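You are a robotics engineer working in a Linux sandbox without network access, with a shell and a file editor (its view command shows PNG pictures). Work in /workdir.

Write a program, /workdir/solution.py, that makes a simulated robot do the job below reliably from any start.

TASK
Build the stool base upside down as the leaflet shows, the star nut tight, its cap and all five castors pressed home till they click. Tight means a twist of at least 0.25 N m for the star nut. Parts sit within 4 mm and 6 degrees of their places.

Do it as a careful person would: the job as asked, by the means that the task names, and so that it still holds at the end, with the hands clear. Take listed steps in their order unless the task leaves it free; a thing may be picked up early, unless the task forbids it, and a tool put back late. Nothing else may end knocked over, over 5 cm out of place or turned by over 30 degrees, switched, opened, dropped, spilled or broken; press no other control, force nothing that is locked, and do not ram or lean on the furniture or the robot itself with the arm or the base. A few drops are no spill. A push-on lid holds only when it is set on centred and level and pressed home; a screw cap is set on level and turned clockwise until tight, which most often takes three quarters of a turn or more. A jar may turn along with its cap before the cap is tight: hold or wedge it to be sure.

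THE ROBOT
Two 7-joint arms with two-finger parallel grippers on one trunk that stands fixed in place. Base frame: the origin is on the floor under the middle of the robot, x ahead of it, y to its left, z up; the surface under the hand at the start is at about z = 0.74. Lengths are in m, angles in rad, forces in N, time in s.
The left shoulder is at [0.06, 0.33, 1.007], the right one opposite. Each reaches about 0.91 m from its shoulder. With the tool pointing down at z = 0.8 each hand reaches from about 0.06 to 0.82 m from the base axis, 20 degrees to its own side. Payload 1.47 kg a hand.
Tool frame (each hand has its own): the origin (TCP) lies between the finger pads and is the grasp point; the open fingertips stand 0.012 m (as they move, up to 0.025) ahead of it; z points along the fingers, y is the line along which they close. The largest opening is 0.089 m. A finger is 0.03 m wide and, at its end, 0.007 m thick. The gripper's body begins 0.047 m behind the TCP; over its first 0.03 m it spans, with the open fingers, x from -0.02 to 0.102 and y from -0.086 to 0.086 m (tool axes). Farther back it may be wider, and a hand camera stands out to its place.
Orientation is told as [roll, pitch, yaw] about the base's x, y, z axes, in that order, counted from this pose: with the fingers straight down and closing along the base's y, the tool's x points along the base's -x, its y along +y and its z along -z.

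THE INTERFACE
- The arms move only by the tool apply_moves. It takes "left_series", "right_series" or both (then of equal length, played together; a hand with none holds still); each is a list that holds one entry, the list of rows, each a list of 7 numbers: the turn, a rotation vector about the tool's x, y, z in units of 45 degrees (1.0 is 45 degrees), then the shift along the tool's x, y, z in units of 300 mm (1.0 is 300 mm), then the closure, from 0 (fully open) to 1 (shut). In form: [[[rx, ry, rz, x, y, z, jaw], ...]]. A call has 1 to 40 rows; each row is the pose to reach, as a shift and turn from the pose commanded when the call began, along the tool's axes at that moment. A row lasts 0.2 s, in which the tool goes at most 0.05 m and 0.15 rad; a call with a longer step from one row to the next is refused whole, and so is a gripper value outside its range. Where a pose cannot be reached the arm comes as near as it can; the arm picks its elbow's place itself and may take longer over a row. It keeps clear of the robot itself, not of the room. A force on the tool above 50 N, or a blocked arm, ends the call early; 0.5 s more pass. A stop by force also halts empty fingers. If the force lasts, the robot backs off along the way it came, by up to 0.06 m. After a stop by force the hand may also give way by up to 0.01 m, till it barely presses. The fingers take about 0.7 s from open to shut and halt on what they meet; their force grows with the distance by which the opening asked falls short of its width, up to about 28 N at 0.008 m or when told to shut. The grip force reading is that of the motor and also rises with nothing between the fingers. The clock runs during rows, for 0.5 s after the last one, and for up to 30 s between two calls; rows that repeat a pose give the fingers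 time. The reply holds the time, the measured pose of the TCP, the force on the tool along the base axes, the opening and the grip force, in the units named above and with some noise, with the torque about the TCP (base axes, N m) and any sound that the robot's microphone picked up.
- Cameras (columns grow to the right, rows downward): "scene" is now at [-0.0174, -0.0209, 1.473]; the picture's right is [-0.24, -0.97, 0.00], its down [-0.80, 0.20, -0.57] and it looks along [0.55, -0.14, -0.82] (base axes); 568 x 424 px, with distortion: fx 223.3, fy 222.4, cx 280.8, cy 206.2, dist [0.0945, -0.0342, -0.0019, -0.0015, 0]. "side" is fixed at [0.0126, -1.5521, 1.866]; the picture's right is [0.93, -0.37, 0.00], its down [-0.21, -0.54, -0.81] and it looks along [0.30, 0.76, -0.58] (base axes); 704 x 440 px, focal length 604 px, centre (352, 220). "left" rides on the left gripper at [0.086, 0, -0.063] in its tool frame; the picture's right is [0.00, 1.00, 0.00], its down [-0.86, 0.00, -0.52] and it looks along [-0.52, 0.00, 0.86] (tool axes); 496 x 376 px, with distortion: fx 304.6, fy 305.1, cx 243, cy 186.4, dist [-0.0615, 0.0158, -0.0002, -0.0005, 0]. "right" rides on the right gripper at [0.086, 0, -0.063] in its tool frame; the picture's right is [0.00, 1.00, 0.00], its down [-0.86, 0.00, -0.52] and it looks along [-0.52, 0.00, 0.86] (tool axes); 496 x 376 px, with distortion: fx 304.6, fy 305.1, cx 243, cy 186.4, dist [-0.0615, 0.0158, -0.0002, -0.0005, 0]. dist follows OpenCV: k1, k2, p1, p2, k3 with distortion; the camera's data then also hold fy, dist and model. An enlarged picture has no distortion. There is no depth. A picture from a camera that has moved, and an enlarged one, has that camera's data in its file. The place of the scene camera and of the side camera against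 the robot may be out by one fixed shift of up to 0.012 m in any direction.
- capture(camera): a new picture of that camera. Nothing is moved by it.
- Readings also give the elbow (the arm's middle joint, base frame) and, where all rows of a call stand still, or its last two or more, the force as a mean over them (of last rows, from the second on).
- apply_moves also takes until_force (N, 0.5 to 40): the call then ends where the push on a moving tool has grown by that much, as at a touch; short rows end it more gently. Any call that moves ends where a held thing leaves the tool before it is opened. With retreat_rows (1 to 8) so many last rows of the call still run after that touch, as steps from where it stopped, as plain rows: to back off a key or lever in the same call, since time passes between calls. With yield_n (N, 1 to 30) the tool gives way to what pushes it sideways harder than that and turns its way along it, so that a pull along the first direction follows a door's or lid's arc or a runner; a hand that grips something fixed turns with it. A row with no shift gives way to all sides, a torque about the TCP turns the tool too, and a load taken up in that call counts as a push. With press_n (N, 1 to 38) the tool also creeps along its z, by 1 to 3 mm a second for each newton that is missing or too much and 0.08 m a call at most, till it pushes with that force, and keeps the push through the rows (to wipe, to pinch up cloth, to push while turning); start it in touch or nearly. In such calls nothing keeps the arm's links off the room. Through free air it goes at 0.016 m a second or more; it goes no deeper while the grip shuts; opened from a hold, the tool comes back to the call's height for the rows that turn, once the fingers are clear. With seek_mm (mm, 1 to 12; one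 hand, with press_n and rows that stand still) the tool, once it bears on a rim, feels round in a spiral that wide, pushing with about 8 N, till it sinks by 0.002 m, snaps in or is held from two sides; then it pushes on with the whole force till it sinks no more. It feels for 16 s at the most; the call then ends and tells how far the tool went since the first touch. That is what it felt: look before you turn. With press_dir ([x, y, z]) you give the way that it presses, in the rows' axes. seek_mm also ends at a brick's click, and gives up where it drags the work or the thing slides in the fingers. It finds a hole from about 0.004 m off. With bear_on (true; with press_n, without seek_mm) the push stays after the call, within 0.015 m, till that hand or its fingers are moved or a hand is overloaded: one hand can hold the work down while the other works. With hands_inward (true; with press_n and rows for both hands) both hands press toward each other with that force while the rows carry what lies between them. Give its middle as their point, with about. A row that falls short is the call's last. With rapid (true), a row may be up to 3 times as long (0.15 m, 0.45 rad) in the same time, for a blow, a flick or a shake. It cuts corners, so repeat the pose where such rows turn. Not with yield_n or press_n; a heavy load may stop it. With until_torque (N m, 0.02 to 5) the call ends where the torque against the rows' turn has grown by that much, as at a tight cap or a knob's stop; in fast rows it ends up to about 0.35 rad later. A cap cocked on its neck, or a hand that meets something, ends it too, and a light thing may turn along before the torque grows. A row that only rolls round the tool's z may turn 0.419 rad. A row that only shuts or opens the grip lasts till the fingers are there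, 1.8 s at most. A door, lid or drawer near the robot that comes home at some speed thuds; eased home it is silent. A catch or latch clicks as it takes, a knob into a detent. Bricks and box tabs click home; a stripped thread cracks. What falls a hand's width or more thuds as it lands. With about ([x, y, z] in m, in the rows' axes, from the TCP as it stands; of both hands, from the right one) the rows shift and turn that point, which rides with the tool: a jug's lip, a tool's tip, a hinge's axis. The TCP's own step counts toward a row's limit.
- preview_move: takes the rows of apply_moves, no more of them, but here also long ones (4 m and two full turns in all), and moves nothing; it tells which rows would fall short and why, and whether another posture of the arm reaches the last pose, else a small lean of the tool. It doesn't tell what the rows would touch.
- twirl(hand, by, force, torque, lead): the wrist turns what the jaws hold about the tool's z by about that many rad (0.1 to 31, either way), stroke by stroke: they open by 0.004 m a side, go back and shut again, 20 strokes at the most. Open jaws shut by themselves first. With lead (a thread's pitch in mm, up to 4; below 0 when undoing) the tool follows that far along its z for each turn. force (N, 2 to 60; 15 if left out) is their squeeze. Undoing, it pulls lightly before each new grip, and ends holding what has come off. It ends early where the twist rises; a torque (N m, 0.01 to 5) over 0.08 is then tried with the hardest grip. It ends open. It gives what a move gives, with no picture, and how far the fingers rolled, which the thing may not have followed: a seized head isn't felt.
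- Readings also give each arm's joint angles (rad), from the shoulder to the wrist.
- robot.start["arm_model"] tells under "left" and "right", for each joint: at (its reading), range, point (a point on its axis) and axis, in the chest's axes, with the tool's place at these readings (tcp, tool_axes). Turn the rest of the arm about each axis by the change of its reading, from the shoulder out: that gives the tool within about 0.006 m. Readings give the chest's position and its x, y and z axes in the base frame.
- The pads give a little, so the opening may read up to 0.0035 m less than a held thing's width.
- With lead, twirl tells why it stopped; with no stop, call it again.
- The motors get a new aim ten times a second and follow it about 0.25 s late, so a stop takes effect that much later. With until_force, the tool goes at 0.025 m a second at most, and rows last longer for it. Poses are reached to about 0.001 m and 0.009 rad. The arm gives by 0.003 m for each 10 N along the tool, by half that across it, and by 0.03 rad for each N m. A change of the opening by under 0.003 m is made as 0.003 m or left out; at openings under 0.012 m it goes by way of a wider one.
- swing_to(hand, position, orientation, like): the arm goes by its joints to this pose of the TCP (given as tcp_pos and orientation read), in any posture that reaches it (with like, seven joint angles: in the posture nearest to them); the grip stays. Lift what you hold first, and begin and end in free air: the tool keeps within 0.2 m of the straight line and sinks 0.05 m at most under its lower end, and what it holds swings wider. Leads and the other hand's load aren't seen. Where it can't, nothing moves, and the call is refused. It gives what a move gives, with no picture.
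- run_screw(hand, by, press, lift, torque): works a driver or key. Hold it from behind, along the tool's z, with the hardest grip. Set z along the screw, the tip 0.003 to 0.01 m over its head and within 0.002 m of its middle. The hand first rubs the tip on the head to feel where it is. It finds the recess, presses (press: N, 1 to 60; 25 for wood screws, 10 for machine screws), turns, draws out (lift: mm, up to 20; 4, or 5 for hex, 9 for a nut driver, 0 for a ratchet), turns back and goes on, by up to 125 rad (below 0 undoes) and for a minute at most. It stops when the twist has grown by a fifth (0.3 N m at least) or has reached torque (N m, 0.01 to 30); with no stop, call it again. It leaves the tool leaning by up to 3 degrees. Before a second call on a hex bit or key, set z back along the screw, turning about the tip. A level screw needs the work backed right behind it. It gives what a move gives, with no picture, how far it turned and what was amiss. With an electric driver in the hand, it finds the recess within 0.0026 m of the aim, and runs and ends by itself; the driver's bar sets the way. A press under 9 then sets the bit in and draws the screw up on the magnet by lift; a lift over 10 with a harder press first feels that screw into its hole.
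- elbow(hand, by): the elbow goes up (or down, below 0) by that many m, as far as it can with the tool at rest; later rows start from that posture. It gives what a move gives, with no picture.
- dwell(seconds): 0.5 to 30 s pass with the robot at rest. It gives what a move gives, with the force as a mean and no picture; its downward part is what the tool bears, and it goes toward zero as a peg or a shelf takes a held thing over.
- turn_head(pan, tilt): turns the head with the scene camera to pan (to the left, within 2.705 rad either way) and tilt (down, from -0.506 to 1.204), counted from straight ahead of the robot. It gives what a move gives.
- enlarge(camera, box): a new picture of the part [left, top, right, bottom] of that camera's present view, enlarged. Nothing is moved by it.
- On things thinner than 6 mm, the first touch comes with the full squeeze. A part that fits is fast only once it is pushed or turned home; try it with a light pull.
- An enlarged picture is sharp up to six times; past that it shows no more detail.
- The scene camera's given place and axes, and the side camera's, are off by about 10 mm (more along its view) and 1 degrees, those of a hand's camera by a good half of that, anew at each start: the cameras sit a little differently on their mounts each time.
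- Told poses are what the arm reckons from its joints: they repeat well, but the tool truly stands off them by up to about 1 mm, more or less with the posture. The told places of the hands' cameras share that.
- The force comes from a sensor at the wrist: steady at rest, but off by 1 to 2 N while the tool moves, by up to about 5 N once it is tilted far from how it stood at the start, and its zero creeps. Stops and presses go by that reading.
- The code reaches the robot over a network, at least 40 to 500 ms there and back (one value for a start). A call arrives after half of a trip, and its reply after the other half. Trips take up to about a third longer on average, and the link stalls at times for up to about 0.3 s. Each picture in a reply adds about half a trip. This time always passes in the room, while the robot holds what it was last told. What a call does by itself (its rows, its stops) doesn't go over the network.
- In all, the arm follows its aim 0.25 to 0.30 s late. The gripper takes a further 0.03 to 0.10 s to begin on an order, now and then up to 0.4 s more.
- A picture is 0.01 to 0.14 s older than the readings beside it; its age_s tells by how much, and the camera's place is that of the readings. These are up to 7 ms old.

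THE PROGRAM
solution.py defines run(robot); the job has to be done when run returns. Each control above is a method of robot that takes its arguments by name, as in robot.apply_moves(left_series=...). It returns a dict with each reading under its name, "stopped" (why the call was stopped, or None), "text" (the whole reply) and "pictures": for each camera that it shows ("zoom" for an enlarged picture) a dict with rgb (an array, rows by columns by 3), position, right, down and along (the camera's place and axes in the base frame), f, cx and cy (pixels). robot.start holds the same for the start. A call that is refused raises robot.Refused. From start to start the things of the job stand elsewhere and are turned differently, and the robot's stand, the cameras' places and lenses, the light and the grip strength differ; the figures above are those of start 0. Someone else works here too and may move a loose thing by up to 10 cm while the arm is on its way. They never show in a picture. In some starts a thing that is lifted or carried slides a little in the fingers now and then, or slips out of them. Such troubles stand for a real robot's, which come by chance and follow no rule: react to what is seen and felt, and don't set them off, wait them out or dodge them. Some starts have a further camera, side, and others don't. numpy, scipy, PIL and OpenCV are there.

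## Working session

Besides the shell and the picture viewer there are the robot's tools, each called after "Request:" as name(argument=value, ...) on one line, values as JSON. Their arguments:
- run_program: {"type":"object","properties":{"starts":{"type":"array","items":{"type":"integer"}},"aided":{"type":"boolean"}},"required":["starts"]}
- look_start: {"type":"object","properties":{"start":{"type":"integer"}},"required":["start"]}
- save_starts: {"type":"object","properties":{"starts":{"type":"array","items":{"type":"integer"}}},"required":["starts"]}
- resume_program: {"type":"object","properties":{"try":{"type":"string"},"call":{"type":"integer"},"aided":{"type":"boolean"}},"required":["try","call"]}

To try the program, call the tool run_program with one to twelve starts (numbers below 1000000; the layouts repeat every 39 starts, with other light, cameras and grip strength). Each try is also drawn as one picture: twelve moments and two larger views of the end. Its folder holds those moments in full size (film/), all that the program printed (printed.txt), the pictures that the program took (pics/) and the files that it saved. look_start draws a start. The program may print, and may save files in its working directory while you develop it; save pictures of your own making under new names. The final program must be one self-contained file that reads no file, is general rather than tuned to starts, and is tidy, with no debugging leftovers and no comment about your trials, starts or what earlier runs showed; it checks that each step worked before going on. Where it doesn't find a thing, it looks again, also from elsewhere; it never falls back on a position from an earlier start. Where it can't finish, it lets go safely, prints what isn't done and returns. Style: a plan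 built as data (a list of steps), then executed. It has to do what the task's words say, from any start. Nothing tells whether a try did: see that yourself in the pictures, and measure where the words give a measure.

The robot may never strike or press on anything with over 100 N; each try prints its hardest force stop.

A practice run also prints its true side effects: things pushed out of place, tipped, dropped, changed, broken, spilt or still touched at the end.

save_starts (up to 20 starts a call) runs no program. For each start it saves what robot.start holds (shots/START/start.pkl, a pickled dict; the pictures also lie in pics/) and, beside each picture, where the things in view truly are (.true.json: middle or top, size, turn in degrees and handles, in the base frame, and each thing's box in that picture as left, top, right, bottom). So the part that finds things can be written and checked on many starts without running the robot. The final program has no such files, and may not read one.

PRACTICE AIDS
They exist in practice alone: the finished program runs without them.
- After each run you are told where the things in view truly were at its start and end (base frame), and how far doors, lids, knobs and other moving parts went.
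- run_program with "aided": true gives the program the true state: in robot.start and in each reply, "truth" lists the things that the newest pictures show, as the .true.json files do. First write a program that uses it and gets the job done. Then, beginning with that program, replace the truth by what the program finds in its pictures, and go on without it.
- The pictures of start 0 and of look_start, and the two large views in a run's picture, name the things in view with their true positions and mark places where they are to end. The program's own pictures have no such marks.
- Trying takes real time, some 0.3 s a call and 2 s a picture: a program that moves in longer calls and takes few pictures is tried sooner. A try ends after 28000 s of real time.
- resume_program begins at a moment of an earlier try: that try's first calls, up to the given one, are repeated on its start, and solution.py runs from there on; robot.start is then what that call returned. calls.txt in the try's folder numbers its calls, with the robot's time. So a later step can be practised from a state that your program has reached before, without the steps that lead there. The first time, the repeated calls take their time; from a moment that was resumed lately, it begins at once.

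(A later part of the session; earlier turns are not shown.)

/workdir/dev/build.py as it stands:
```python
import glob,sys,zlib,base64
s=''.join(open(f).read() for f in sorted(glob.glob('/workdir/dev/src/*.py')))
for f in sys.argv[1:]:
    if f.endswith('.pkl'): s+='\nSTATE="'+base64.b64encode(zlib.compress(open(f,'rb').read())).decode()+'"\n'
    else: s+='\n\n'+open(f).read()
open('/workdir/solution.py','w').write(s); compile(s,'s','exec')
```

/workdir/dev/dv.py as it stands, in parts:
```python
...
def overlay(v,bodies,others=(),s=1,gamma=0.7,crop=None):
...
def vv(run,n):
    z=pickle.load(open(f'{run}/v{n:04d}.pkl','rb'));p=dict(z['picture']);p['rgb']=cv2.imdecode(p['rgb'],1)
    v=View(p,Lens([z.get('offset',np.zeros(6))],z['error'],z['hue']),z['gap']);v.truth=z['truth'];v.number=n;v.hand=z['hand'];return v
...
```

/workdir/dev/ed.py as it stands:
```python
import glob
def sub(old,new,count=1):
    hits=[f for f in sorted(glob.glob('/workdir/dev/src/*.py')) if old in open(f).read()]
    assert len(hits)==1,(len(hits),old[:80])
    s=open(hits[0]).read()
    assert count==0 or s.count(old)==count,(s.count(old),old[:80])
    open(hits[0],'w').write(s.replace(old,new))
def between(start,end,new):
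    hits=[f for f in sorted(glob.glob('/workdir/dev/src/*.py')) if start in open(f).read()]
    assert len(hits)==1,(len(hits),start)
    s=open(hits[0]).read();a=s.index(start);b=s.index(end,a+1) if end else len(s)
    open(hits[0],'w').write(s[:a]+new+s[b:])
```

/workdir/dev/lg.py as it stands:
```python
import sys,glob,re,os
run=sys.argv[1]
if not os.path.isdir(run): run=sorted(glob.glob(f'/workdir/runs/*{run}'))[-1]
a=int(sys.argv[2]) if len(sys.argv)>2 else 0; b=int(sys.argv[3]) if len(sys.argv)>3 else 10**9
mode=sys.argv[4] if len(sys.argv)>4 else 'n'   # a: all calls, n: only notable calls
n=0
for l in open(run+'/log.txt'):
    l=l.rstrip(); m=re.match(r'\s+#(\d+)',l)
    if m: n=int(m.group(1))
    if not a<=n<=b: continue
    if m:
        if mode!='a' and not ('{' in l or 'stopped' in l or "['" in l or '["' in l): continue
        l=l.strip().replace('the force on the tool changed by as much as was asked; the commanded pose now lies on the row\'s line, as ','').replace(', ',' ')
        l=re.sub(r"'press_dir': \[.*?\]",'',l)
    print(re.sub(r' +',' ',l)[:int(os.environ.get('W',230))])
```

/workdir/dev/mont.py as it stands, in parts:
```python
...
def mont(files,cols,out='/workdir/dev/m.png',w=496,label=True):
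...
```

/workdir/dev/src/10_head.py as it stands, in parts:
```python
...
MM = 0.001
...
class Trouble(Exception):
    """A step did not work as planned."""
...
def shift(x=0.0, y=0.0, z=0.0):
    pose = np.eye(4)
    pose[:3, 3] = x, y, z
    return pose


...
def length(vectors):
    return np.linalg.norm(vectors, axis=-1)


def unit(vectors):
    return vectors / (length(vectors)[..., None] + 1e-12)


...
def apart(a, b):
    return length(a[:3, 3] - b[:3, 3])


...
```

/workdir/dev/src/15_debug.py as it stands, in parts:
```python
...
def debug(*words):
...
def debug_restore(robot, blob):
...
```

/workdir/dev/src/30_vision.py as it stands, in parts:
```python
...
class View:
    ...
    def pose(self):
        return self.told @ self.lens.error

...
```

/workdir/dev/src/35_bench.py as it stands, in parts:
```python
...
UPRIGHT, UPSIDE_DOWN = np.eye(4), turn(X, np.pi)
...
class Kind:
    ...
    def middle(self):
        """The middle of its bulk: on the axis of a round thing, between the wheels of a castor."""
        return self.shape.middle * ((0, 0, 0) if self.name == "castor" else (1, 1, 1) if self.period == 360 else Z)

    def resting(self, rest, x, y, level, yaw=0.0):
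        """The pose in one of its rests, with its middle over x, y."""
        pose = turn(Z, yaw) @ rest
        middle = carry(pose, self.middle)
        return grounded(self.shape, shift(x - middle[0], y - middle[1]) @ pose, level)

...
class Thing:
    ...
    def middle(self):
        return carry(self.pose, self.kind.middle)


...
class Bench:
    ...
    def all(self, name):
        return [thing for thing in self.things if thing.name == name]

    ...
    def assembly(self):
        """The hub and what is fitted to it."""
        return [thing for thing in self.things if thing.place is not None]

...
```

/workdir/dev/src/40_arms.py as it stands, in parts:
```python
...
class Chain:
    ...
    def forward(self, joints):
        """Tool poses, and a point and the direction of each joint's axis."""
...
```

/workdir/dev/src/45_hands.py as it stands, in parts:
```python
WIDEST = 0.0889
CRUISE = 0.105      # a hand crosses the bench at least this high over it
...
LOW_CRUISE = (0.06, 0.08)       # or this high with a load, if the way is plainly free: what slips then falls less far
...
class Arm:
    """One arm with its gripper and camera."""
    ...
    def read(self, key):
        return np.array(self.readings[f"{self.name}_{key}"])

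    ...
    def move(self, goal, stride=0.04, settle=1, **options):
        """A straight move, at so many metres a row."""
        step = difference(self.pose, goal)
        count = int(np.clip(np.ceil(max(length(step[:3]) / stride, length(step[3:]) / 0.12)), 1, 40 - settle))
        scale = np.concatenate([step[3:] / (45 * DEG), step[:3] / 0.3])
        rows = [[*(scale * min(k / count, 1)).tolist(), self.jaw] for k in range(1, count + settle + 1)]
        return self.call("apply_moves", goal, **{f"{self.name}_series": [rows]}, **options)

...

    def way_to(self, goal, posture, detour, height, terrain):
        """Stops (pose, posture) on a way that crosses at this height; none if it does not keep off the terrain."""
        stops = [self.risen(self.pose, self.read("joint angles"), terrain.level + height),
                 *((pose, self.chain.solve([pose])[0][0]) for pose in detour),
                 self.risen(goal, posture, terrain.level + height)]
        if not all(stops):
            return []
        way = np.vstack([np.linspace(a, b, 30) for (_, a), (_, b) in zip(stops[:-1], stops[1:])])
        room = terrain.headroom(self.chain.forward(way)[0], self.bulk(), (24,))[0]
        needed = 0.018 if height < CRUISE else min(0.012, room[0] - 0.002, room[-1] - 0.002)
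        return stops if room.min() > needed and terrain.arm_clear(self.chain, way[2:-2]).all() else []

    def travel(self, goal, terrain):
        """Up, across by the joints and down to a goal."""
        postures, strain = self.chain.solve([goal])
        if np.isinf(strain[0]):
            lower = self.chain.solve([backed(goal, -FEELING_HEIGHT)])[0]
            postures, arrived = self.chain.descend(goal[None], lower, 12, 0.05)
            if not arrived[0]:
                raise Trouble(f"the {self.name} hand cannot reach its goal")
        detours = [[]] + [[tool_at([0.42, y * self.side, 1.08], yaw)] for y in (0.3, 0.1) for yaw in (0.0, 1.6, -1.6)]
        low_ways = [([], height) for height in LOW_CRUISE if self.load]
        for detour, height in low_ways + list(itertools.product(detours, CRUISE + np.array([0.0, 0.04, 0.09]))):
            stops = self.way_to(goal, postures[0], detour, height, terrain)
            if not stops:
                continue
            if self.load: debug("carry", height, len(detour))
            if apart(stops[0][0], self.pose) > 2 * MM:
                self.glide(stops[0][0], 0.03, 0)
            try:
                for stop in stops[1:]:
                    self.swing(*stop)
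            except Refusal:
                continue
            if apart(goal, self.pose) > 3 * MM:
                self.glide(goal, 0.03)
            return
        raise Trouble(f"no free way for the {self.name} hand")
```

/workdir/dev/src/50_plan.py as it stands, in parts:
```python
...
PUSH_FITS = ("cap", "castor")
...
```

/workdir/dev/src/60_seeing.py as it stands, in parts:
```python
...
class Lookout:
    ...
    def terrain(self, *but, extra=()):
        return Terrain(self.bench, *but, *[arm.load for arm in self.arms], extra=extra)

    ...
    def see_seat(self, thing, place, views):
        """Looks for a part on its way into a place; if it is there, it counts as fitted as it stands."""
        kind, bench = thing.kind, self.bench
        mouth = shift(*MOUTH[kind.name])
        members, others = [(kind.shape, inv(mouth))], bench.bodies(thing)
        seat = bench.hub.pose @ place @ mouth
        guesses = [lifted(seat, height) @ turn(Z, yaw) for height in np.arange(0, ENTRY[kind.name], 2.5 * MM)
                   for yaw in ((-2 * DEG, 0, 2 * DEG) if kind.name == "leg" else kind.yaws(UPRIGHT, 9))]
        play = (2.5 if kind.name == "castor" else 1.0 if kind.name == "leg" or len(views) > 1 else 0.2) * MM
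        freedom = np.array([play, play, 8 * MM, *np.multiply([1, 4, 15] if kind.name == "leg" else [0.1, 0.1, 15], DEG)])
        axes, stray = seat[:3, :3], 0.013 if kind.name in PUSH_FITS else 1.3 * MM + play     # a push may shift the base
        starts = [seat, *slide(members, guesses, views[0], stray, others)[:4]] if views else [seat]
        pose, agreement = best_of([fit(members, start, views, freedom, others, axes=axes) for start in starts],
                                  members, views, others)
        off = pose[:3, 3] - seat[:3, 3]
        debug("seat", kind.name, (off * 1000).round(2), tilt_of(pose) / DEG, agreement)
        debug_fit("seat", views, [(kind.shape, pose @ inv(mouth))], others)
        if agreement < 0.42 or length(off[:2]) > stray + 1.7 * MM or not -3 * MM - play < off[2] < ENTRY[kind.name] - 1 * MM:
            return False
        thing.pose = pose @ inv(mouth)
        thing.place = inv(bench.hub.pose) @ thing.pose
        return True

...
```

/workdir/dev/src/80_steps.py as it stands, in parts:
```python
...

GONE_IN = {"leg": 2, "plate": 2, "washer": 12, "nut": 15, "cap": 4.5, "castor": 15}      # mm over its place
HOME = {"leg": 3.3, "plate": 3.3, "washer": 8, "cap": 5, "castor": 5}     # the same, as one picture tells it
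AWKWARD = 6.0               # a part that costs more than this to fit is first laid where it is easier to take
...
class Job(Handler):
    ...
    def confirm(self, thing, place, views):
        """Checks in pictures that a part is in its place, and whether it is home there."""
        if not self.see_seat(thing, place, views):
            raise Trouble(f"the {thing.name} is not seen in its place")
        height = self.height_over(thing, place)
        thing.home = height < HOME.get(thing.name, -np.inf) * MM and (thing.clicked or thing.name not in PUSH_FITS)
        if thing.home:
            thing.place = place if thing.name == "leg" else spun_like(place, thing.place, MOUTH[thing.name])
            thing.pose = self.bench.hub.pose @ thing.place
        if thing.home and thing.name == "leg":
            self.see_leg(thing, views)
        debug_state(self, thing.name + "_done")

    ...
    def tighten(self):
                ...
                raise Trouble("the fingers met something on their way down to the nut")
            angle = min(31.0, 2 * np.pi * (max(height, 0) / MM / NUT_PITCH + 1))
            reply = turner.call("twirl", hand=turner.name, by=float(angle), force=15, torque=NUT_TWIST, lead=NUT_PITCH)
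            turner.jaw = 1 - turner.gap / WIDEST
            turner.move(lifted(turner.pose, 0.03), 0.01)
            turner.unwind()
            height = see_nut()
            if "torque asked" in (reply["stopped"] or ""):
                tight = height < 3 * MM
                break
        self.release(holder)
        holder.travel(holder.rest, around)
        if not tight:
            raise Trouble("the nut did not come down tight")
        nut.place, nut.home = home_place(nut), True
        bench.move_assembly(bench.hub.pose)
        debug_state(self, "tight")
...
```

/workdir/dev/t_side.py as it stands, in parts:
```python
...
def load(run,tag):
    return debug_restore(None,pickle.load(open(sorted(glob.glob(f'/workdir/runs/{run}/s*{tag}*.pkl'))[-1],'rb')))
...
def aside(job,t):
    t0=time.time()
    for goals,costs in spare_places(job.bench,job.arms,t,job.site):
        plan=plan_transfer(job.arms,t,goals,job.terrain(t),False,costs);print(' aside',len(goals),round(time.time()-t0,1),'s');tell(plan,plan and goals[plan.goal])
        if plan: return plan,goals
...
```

View /workdir/dev/m.png

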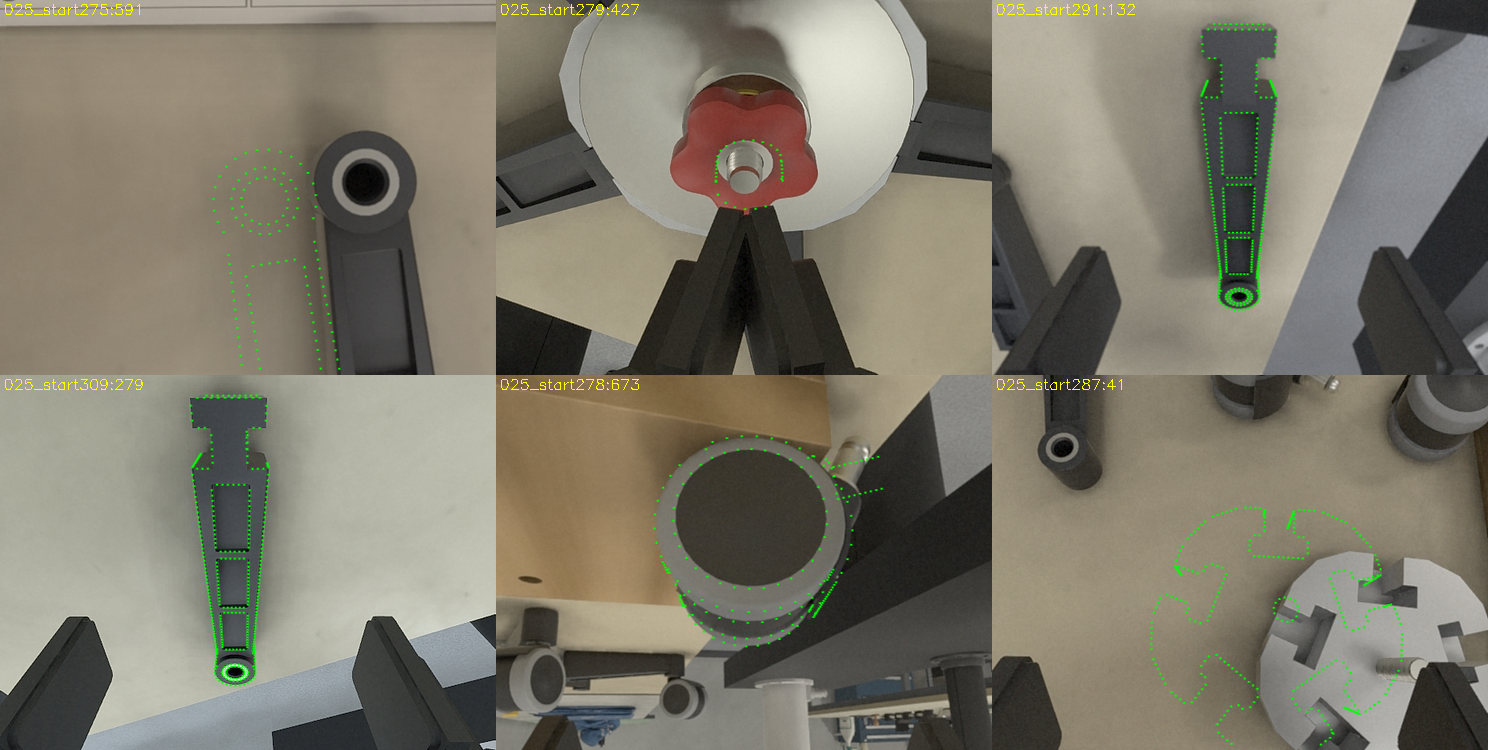

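```bash
cd /workdir/dev; W=170 python3 lg.py 025_start275 535 592 a | grep -v "^load\|^line up" | cut -c1-170
```

```text
#535 t=1360.0 r apply [0.4647 -0.5509 0.7679] F [0.7 0.5 -1.4] M [0.03 -0.02 0.03] gap 0.0508 28.2
#536 t=1362.0 r apply [0.4645 -0.5507 0.8029] F [0.6 0.6 -2.3] M [0.04 -0.09 0.0] gap 0.0508 27.7
#537 look r [-0.3 0.2 -0.7 -4.9 -1.1 2.8]
#538 t=1363.7 r apply [0.4651 -0.5205 0.8032] F [0.5 0.8 -2.1] M [0.01 -0.07 0.0] gap 0.0508 27.7
carry 0.145 0
#539 t=1365.4 r apply [0.4645 -0.521 0.9132] F [0.4 0.9 -2.3] M [0.01 -0.09 -0.03] gap 0.0504 26.1
#540 t=1368.5 r swing [0.539 0.2072 0.9424] F [0.5 0.2 -2.0] M [-0.09 -0.08 -0.03] gap 0.0504 26.3
#541 t=1370.4 r apply [0.5392 0.2066 0.8475] F [0.5 0.2 -1.6] M [-0.07 -0.05 -0.02] gap 0.0504 25.9
#542 look r [ 0.4 0.1 0. 0.9 -5.1 -0.6]
leg [-0.08 0.02 -0.01 -0.01 0.06 0.03] [0.5289]
#543 t=1372.6 r apply {'until_force': 7} [0.5385 0.2066 0.8327] F [0.3 0.4 -2.3] M [-0.12 -0.13 -0.03] gap 0.0504 26.4
#544 look r [ 0.1 -0.2 0.1 1.1 2.7 0.1]
leg [-0.07 0.02 -0.09 -0.01 0.06 0.02] [0.4685]
#545 t=1374.6 r apply {'until_force': 7} [0.5387 0.2068 0.8264] F [0.4 0.2 -2.2] M [-0.1 -0.09 -0.02] gap 0.0504 26.6
#546 look r [ 0.2 0.1 0.4 0.1 2.4 -0.4]
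leg [ 0.04 -0.01 -0.1 -0.02 0.07 0.03] [0.4541]
#547 t=1378.5 r apply {'until_force': 4} [0.5389 0.2068 0.8064] F [0.2 0.3 -0.5] M [-0.11 -0.05 -0.08] gap 0.0504 26.4 stopped in row 13 (right hand): far along as the to
short [ 0.7044 -0.3081 1.9666]
#548 t=1380.5 r apply {'press_n': 18 } [0.5385 0.2062 0.8048] F [-1.6 -1.9 16.8] M [-0.18 0.1 -0.07] gap 0.0504 26.4 ['heard: snap']
short 0.0001884
#549 t=1382.5 r apply {'press_n': 2 } [0.5387 0.2062 0.8048] F [-2.2 -2.3 2.6] M [0.21 -0.23 -0.06] gap 0.0504 26.3
#550 t=1384.5 r apply [0.5388 0.2061 0.8026] F [0.2 0.4 -1.0] M [-0.11 -0.09 -0.03] gap 0.0592 0.1
#551 t=1386.2 r apply [0.5387 0.2093 0.8522] F [0.9 1.0 -1.2] M [-0.17 -0.02 -0.12] gap 0.0592 0.1
#552 look r [-0.7 0.3 -0. 0.4 0.5 -0.2]
seat castor [-0.45 -0.57 0.27] 0.03268 0.6386
STATE 552 castor_done real 2624
STATE 552 press_the_five_c real 2624
plan castor [ 0.3603 -0.04 0.7632] 6.883
#553 t=1397.2 r apply [0.5394 0.2088 0.8527] F [0.6 0.7 -1.2] M [-0.14 -0.05 -0.09] gap 0.0888 0.2
#554 t=1398.8 r apply [0.539 0.2087 0.9144] F [0.5 1.0 -1.5] M [-0.17 -0.08 -0.11] gap 0.0888 0.1
#555 t=1401.0 r swing [0.3956 -0.0601 0.9035] F [0.2 0.9 -0.3] M [-0.12 0.06 0.09] gap 0.0888 0
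#556 t=1402.4 r apply [0.3951 -0.0612 0.8569] F [0.4 1.0 -0.6] M [-0.12 0.09 0.11] gap 0.0888 0.1
#557 look r [ 0.4 -0.9 0.5 2. 1.9 1. ]
#558 t=1403.8 r apply [0.3949 -0.0604 0.8627] F [0.2 0.8 -0.7] M [-0.07 0.07 0.07] gap 0.0888 0
#559 t=1407.3 r swing [0.3801 -0.0054 0.8605] F [0.3 0.5 -1.0] M [-0.11 0.05 0.01] gap 0.0888 0
#560 look r [-0.1 -0.5 0.1 0.1 0.9 -1. ]
examine castor [ 0.3601 -0.0398 0.7634] 90 0.7259
 leaning [ 0.3602 -0.0398 0.7639] 90 0.7277 0.0005366
plan castor [ 0.3601 -0.0398 0.7634] 7.298
aside castor [ 0.3601 -0.0398 0.7634] -> [0.418 0.232 0.7703] 90
plan castor [0.418 0.232 0.7633] 3.4
pick castor right cost 0.5553 lean 0.001421 90 slope 2.477e-05 open 0.065 [0. 0. 0.0055]
#561 t=1434.5 r swing [0.3598 -0.0399 0.8575] F [0.3 1.3 -1.3] M [-0.2 0.03 0.03] gap 0.0888 0.1
#562 t=1435.7 r apply [0.3603 -0.0402 0.8288] F [0.4 0.8 -1.0] M [-0.12 0.06 0.02] gap 0.0888 0
#563 look r [-0.3 -0.1 0.3 2. -0.8 0.9]
hover [-0.31 -0.09 0.24 0.08 -0.8 -0.04] 0.6455
#564 t=1437.7 r apply [0.3603 -0.0399 0.8188] F [0.4 0.8 -1.0] M [-0.12 0.04 0.01] gap 0.0648 0
#565 t=1440.7 r apply {'until_force': 6} [0.3609 -0.0406 0.7687] F [0.4 1.0 -1.1] M [-0.15 0.05 0.02] gap 0.0648 0
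#566 t=1442.2 r apply [0.3609 -0.0406 0.7688] F [0.3 0.9 -1.1] M [-0.16 0.04 0.02] gap 0.0496 27.7
#567 t=1444.3 r apply [0.3608 -0.04 0.8037] F [0.3 0.9 -2.2] M [-0.15 0.03 0.0] gap 0.0496 27.7
#568 look r [ 0.4 0.4 -0.5 -6.5 1.1 1.9]
#569 t=1446.7 r apply [0.3607 -0.0398 0.8133] F [0.6 0.7 -1.4] M [-0.11 0.05 0.01] gap 0.0496 28.2
#570 t=1448.1 r apply [0.4123 -0.0403 0.8125] F [0.4 0.8 -1.9] M [-0.13 0.04 0.02] gap 0.0496 27.9
carry 0.105 0
#571 t=1449.5 r apply [0.4124 -0.0409 0.8726] F [0.2 0.9 -2.3] M [-0.16 0.02 0.01] gap 0.0496 27.8
#572 t=1451.7 r swing [0.4177 0.2321 0.8729] F [0.3 0.5 -1.4] M [-0.07 0.02 0.03] gap 0.0496 27.8
#573 t=1453.0 r apply [0.418 0.2316 0.829] F [0.3 1.0 -1.9] M [-0.16 0.03 0.02] gap 0.0496 28
#574 look r [-0.1 0.1 -0.4 4.5 3.1 -0.5]
#575 t=1454.6 r apply [0.4182 0.2312 0.8177] F [0.0 0.8 -1.5] M [-0.14 -0.01 0.01] gap 0.0496 27.5
#576 t=1457.2 r apply {'until_force': 4} [0.4176 0.2312 0.7759] F [0.2 0.7 -1.9] M [-0.11 0.02 0.02] gap 0.0496 27.8
#577 t=1459.7 r apply {'until_force': 3} [0.418 0.2321 0.7692] F [0.4 1.2 -0.8] M [-0.13 0.02 0.02] gap 0.0496 27.7 stopped in row 8 (right hand): far along as the tool g
#578 t=1461.2 r apply [0.418 0.2321 0.7692] F [0.2 0.9 -1.1] M [-0.14 0.02 0.01] gap 0.0584 0
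#579 t=1462.8 r apply [0.4181 0.2316 0.8186] F [0.2 0.7 -1.4] M [-0.12 0.01 0.02] gap 0.0584 0
STATE 579 press_the_five_c real 2773
plan castor [0.418 0.232 0.7633] 3.4
#580 t=1472.8 l apply [0.2802 0.5598 1.06] F [0.2 0.3 -1.2] M [0.0 -0.04 -0.02] gap 0.0888 0.1
#581 t=1474.4 r apply [0.4179 0.232 0.8657] F [0.5 1.3 -0.9] M [-0.2 0.06 0.02] gap 0.0584 0.2
#582 t=1477.4 r swing [0.2793 -0.56 1.0594] F [0.3 1.0 -1.1] M [-0.16 0.0 -0.04] gap 0.0584 0
#583 t=1480.3 l swing [0.4181 0.2725 0.863] F [0.0 0.4 -1.1] M [-0.12 -0.01 -0.01] gap 0.0888 0.1
#584 t=1481.5 l apply [0.4177 0.2733 0.8574] F [0.3 0.3 -1.2] M [-0.11 0.03 -0.04] gap 0.0888 0.1
#585 look l [-0.8 0.3 -0.5 1.3 6.1 -1.8]
#586 t=1483.0 l apply [0.4182 0.2733 0.8635] F [0.5 0.7 -1.0] M [-0.15 0.05 -0.04] gap 0.0888 0
#587 t=1486.2 l swing [0.4526 0.2121 0.8606] F [0.4 -0.3 -1.0] M [0.07 0.08 0.0] gap 0.0888 0
#588 look l [-0.1 -0.7 -0.4 0.3 -0.5 2.6]
examine castor [0.4182 0.2324 0.7635] 90 0.7047
 leaning [0.4182 0.2322 0.764 ] 90 0.7135 0.0006757
plan castor [0.4182 0.2324 0.7635] 3.403
#589 t=1498.6 l swing [0.6563 0.0269 0.863] F [0.4 0.5 -0.8] M [-0.07 -0.02 -0.06] gap 0.0888 0.2
#590 t=1499.7 l apply [0.6556 0.0269 0.8576] F [0.1 0.4 -0.8] M [-0.04 -0.06 -0.04] gap 0.0888 0
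#591 look l [ 0.2 -0.6 -0.3 2.5 1.4 -4.4]
leg [-4.04 -3.63 -0. -0. 0. 6.63] [0.1282 0.1269]
TROUBLE press the five castors home a leg is not where it was fitted
#592 t=1502.7 l apply [0.6558 0.0273 0.9176] F [0.2 0.5 -1.1] M [-0.05 -0.07 -0.04] gap 0.0888 0
```

```bash
cd /workdir/dev; cat > t_m2.py <<'E'
from t_side import *
import sys
run='/workdir/runs/025_start275'
job=debug_restore(None,pickle.load(open(run+'/s0552_castor_done.pkl','rb')))
bodies=[t.body for t in job.bench.assembly()]
ims=[]
for n in (552,557,560,563,568,574,585,588,591):
    v=vv(run,n);im=overlay(v,bodies);cv2.putText(im,str(n),(3,14),0,0.5,(0,255,255),1);ims.append(im)
mont(ims,3,w=496)
for t in job.bench.assembly(): print(t.name,t.middle)
E
python3 t_m2.py; sed -n '556p;583p' ../runs/025_start275/calls.txt | cut -c1-400
```

```text
hub [ 0.503 -0.003  0.778]
leg [ 0.415 -0.084  0.759]
leg [0.523 0.116 0.759]
leg [0.623 0.015 0.759]
plate [ 0.503 -0.003  0.785]
leg [ 0.554 -0.111  0.759]
leg [0.398 0.055 0.76 ]
castor [0.543 0.205 0.803]
castor [ 0.602 -0.182  0.803]
castor [0.347 0.084 0.803]
castor [ 0.366 -0.152  0.803]
nut [ 0.503 -0.003  0.801]
washer [ 0.503 -0.003  0.792]
cap [ 0.503 -0.003  0.815]
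556 1402.4 s apply_moves
583 1480.3 s swing_to
```

View /workdir/dev/m.png

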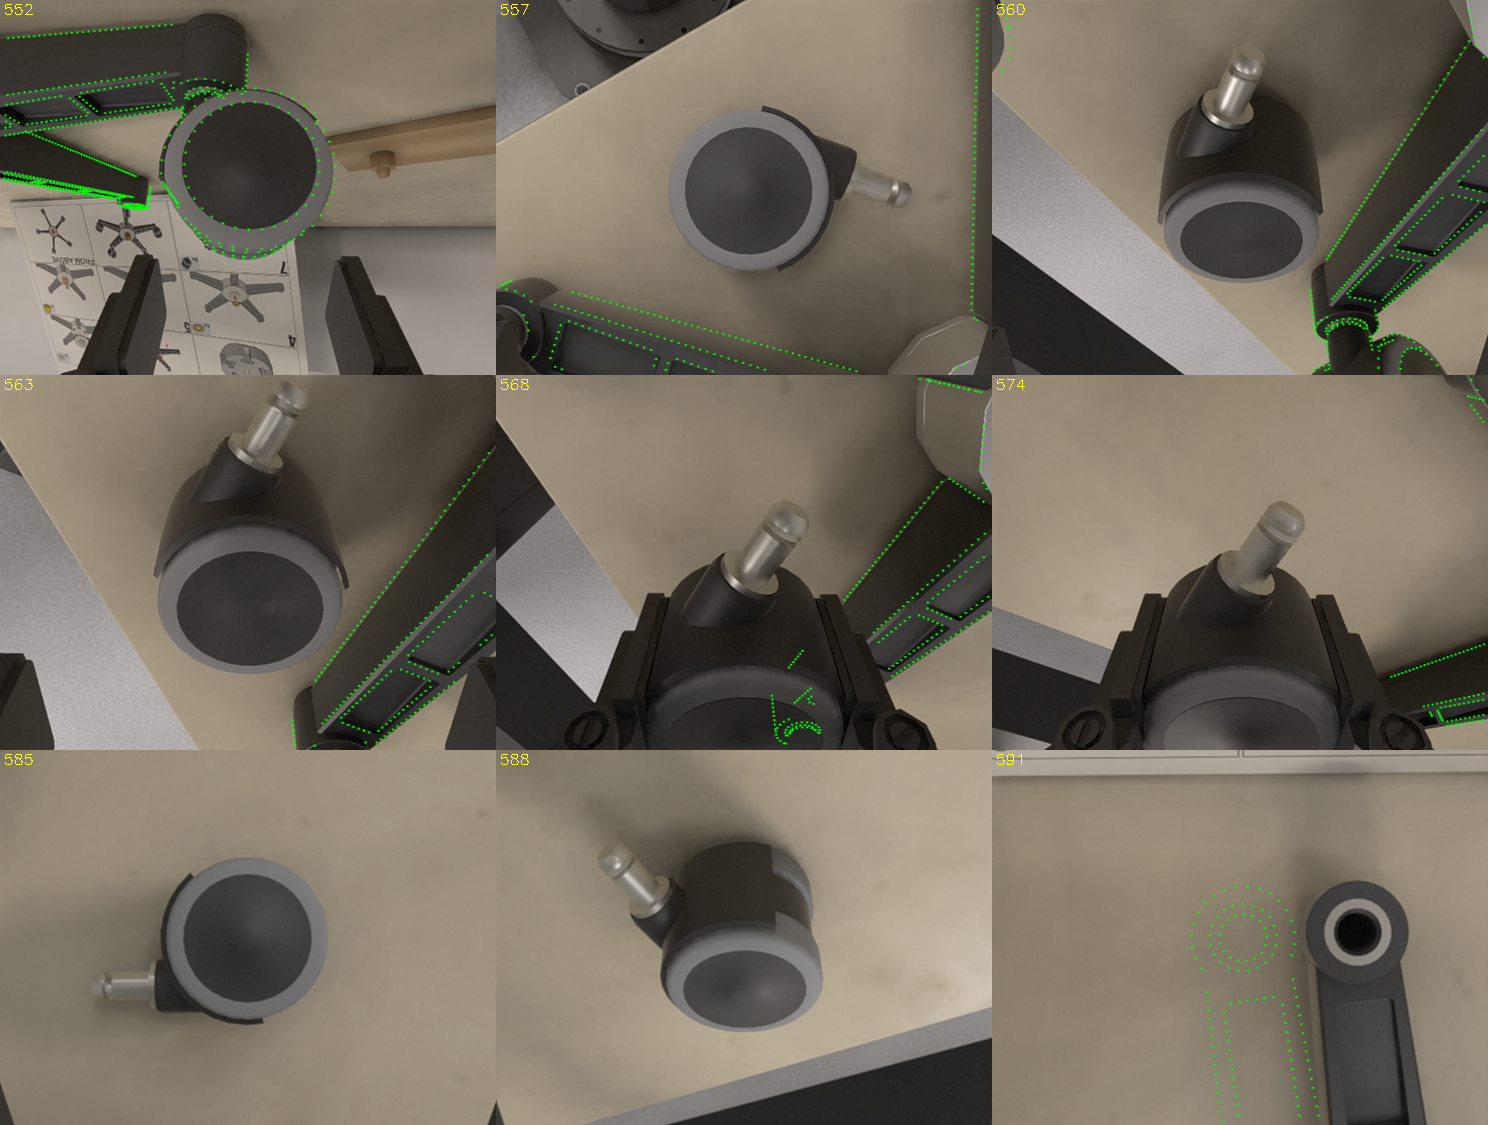

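```bash
cd /workdir/dev; cat > e4.py <<'E'
from ed import *
sub('"washer": 12, "nut": 15','"washer": 17, "nut": 15')
sub('''HOME = {"leg": 3.3, "plate": 3.3, "washer": 8, "cap": 5, "castor": 5}''','''HOME = {"leg": 3.3, "plate": 3.3, "washer": 8, "nut": 6, "cap": 5, "castor": 5}''')
sub('''        thing.home = height < HOME.get(thing.name, -np.inf) * MM and (thing.clicked or thing.name not in PUSH_FITS)
''','''        fast = thing.clicked if thing.name in PUSH_FITS else thing.name != "nut"
        thing.home = fast and height < HOME[thing.name] * MM
''')
sub('tight = height < 3 * MM','tight = height < HOME["nut"] * MM')
sub('length(off[:2]) > stray + 1.7 * MM','length(off[:2]) > stray + 3 * MM')
sub('''    def way_to(self, goal, posture, detour, height, terrain):
        """Stops (pose, posture) on a way that crosses at this height; none if it does not keep off the terrain."""
''','''    def way_to(self, goal, posture, terrain, detour, height, clearance):
        """Stops (pose, posture) on a way that crosses at this height; none if it does not keep off the terrain.

        Where no clearance is given, the way may be as narrow as its ends are.
        """
''')
sub('''        needed = 0.018 if height < CRUISE else min(0.012, room[0] - 0.002, room[-1] - 0.002)
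''','''        needed = clearance or min(0.012, room[0] - 0.002, room[-1] - 0.002)
''')
sub('''        low_ways = [([], height) for height in LOW_CRUISE if self.load]
        for detour, height in low_ways + list(itertools.product(detours, CRUISE + np.array([0.0, 0.04, 0.09]))):
            stops = self.way_to(goal, postures[0], detour, height, terrain)
            if not stops:
                continue
            if self.load: debug("carry", height, len(detour))
''','''        ways = [([], height, 0.018) for height in LOW_CRUISE if self.load]
        ways += [([], CRUISE + extra, 0.028) for extra in (0.0, 0.02, 0.04)]
        ways += [(detour, CRUISE + extra, None) for detour in detours for extra in (0.0, 0.04, 0.09)]
        for way in ways:
            stops = self.way_to(goal, postures[0], terrain, *way)
            if not stops:
                continue
            debug("carry" if self.load else "way", way[1], len(way[0]), way[2])
''')
E
python3 e4.py; cat > t_flip.py <<'E'
from t_side import *
for run in ('025_start234','025_start302','025_start308'):
    job=load(run,'set_the_star');b=job.bench
    job=debug_restore(None,pickle.load(open(sorted(glob.glob(f'/workdir/runs/{run}/s*set_the_star*.pkl'))[0],'rb')));b=job.bench
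    nut=b.all('nut')[0];nut.pose=nut.kind.resting(UPSIDE_DOWN,*nut.middle[:2],b.level,0.3);nut.sure=True
    for tilts in ((0,),(0,65),(0,70),(0,90)):
        nut.kind.tilts=tilts;print(run,tilts,nut.middle);aside(job,nut)
E
python3 t_flip.py
```

```text
025_start234 (0,) [0.786 0.083 0.748]
 aside 168 2.4 s
   none
 aside 168 4.5 s
   left cost 2.23 pick lean 15 slope 0.0 place lean 15 slope 0.0 tilt 180 at [0.584 0.28  0.762] tcp in thing [ -5.488  -2.94  -12.868] w 42.0
025_start234 (0, 65) [0.786 0.083 0.748]
 aside 168 2.7 s
   none
 aside 1680 5.1 s
   none
 aside 168 7.4 s
   left cost 2.23 pick lean 15 slope 0.0 place lean 15 slope 0.0 tilt 180 at [0.584 0.28  0.762] tcp in thing [ -5.488  -2.94  -12.868] w 42.0
025_start234 (0, 70) [0.786 0.083 0.748]
 aside 168 2.1 s
   none
 aside 1680 4.2 s
   none
 aside 168 6.0 s
   left cost 2.23 pick lean 15 slope 0.0 place lean 15 slope 0.0 tilt 180 at [0.584 0.28  0.762] tcp in thing [ -5.488  -2.94  -12.868] w 42.0
025_start234 (0, 90) [0.786 0.083 0.748]
 aside 168 1.9 s
   none
 aside 1680 3.7 s
   none
 aside 168 5.7 s
   left cost 2.23 pick lean 15 slope 0.0 place lean 15 slope 0.0 tilt 180 at [0.584 0.28  0.762] tcp in thing [ -5.488  -2.94  -12.868] w 42.0
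025_start302 (0,) [0.751 0.395 0.746]
 aside 168 2.3 s
   none
 aside 168 4.4 s
   none
025_start302 (0, 65) [0.751 0.395 0.746]
 aside 168 2.3 s
   none
 aside 1680 4.2 s
   none
 aside 168 6.0 s
   none
025_start302 (0, 70) [0.751 0.395 0.746]
 aside 168 2.1 s
   none
 aside 1680 4.3 s
   none
 aside 168 6.5 s
   none
025_start302 (0, 90) [0.751 0.395 0.746]
 aside 168 1.9 s
   none
 aside 1680 3.5 s
   none
 aside 168 5.0 s
   none
025_start308 (0,) [0.636 0.456 0.747]
 aside 168 1.9 s
   none
 aside 168 3.5 s
   none
025_start308 (0, 65) [0.636 0.456 0.747]
 aside 168 1.8 s
   none
 aside 1680 3.7 s
   none
 aside 168 5.4 s
   none
025_start308 (0, 70) [0.636 0.456 0.747]
 aside 168 2.1 s
   none
 aside 1680 4.2 s
   none
 aside 168 6.4 s
   none
025_start308 (0, 90) [0.636 0.456 0.747]
 aside 168 2.7 s
   none
 aside 1680 4.8 s
   none
 aside 168 6.8 s
   none
```

```bash
cd /workdir/runs; ls -d 01[6-9]_* 02[0-35]_* | wc -l; cat 01[6-9]_*/log.txt 02[0-35]_*/log.txt | grep TROUBLE | sed 's/TROUBLE //; s/^\(find the parts\|set the hub where the base has room\|drop the five legs into the hub\|lay the clamp plate over the stud\|lay the washer on the plate\|set the star nut on the stud\|screw the star nut tight\|press the cap home\|press the five castors home\) //' | cut -c1-70 | sort | uniq -c | sort -rn | head -40; for f in $(grep -l "TROUBLE.*nut slipped\|TROUBLE.*nut is not in the fing" 0*/log.txt); do echo $f; grep -A90 "TROUBLE.*nut slipped\|TROUBLE.*nut is not in the fing" $f | grep -A1 "examine nut" | head -2; done
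```

```text
75
     20 no free way for the left hand 
     19 no free way for the right hand 
     14 no castor was found 
     12 the leg slipped out of the fingers 
     12 the leg is no longer where it was 
     10 the left hand did not get where it was sent (out of reach) 
     10 the castor slipped out of the fingers 
      8 the fingers met something on their way down to the castor 
      7 there is no room to put down the hub 
      7 no washer was found 
      6 there is no way to take hold of the castor 
      6 the views of the hub disagree 
      6 the hub was not seen well enough to calibrate on 
      6 no leg could be brought into a fit grip 
      6 no cap could be brought into a fit grip 
      5 the washer slipped out of the fingers 
      5 the castor is not seen in its place 
      5 the base is not where it was seen 
      4 the right hand cannot reach its goal 
      4 the fingers met something on their way down to the leg 
      4 a leg is not where it was fitted 
      3 the right hand did not get where it was sent (out of reach) 
      3 the plate slipped out of the fingers 
      3 the nut slipped out of the fingers 
      3 the fingers did not close on the leg 
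      3 the castor is not in the fingers as it was taken 
      2 the hub slipped out of the fingers 
      2 the fingers did not close on the washer 
      2 the cap is not seen in its place 
      1 there is no way to take hold of the washer 
      1 the washer does not go home 
      1 the washer did not go in 
      1 the plate is no longer where it was 
      1 the nut is not seen on the stud 
      1 the nut did not come down tight 
      1 the leg is not where it was seen 
      1 the leg is not in the fingers as it was taken 
      1 the leg did not go in 
      1 the left hand did not get where it was sent (stopped in row 3 (left ha
      1 the left arm did not swing through (stopped (left hand): the held thin
016_start41/log.txt
examine nut [0.6279 0.2398 0.747 ] 0 0.5054
   leaning [0.6289 0.2392 0.7485] 10 0.8035 0.005264
021_start171/log.txt
examine nut [0.4958 0.2969 0.7464] 0 0.8454
   leaning [0.4958 0.2969 0.7463] 0 0.8466 0.0002335
025_start278/log.txt
examine nut [0.5789 0.2176 0.7468] 0 0.8242
   leaning [0.5789 0.2175 0.7471] 0 0.825 0.0003943
```

```bash
cd /workdir/dev; cat > x_stress.py <<'E'
_swing = Arm.swing
_rng = {}
def _test_swing(self, goal, joints, splits=4):
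    rng = _rng.setdefault(0, np.random.default_rng(int(self.robot.start["pictures"]["scene"]["rgb"].sum())))
    name = self.load and self.load.name
    counts = _rng.setdefault(1, {})
    if name and splits == 4 and counts.get(name, 0) < 2 and rng.random() < {"leg": 0.2, "castor": 0.17, "hub": 0.3}.get(name, 0.55) and apart(goal, self.pose) > 0.05:
        counts[name] = counts.get(name, 0) + 1
        now = self.read("joint angles")
        share = rng.uniform(0.05, 0.95)
        half = now + (joints - now) * share
        _swing(self, self.chain.forward(half[None])[0][0], half, 3)
        way = unit(goal[:3, 3] - self.pose[:3, 3])
        debug("TEST DROP", name, self.load.middle)
        self.load, self.jaw = None, max(0.0, 1 - (self.gap + 0.012) / WIDEST)
        self.move(shift(*0.05 * way) @ self.pose, 0.02)
        raise Trouble(f"test: let go of the {name}")
    return _swing(self, goal, joints, splits)
Arm.swing = _test_swing
MOST_TIME = 3800
E
python3 build.py x_stress.py
```

```text
(no output)
```

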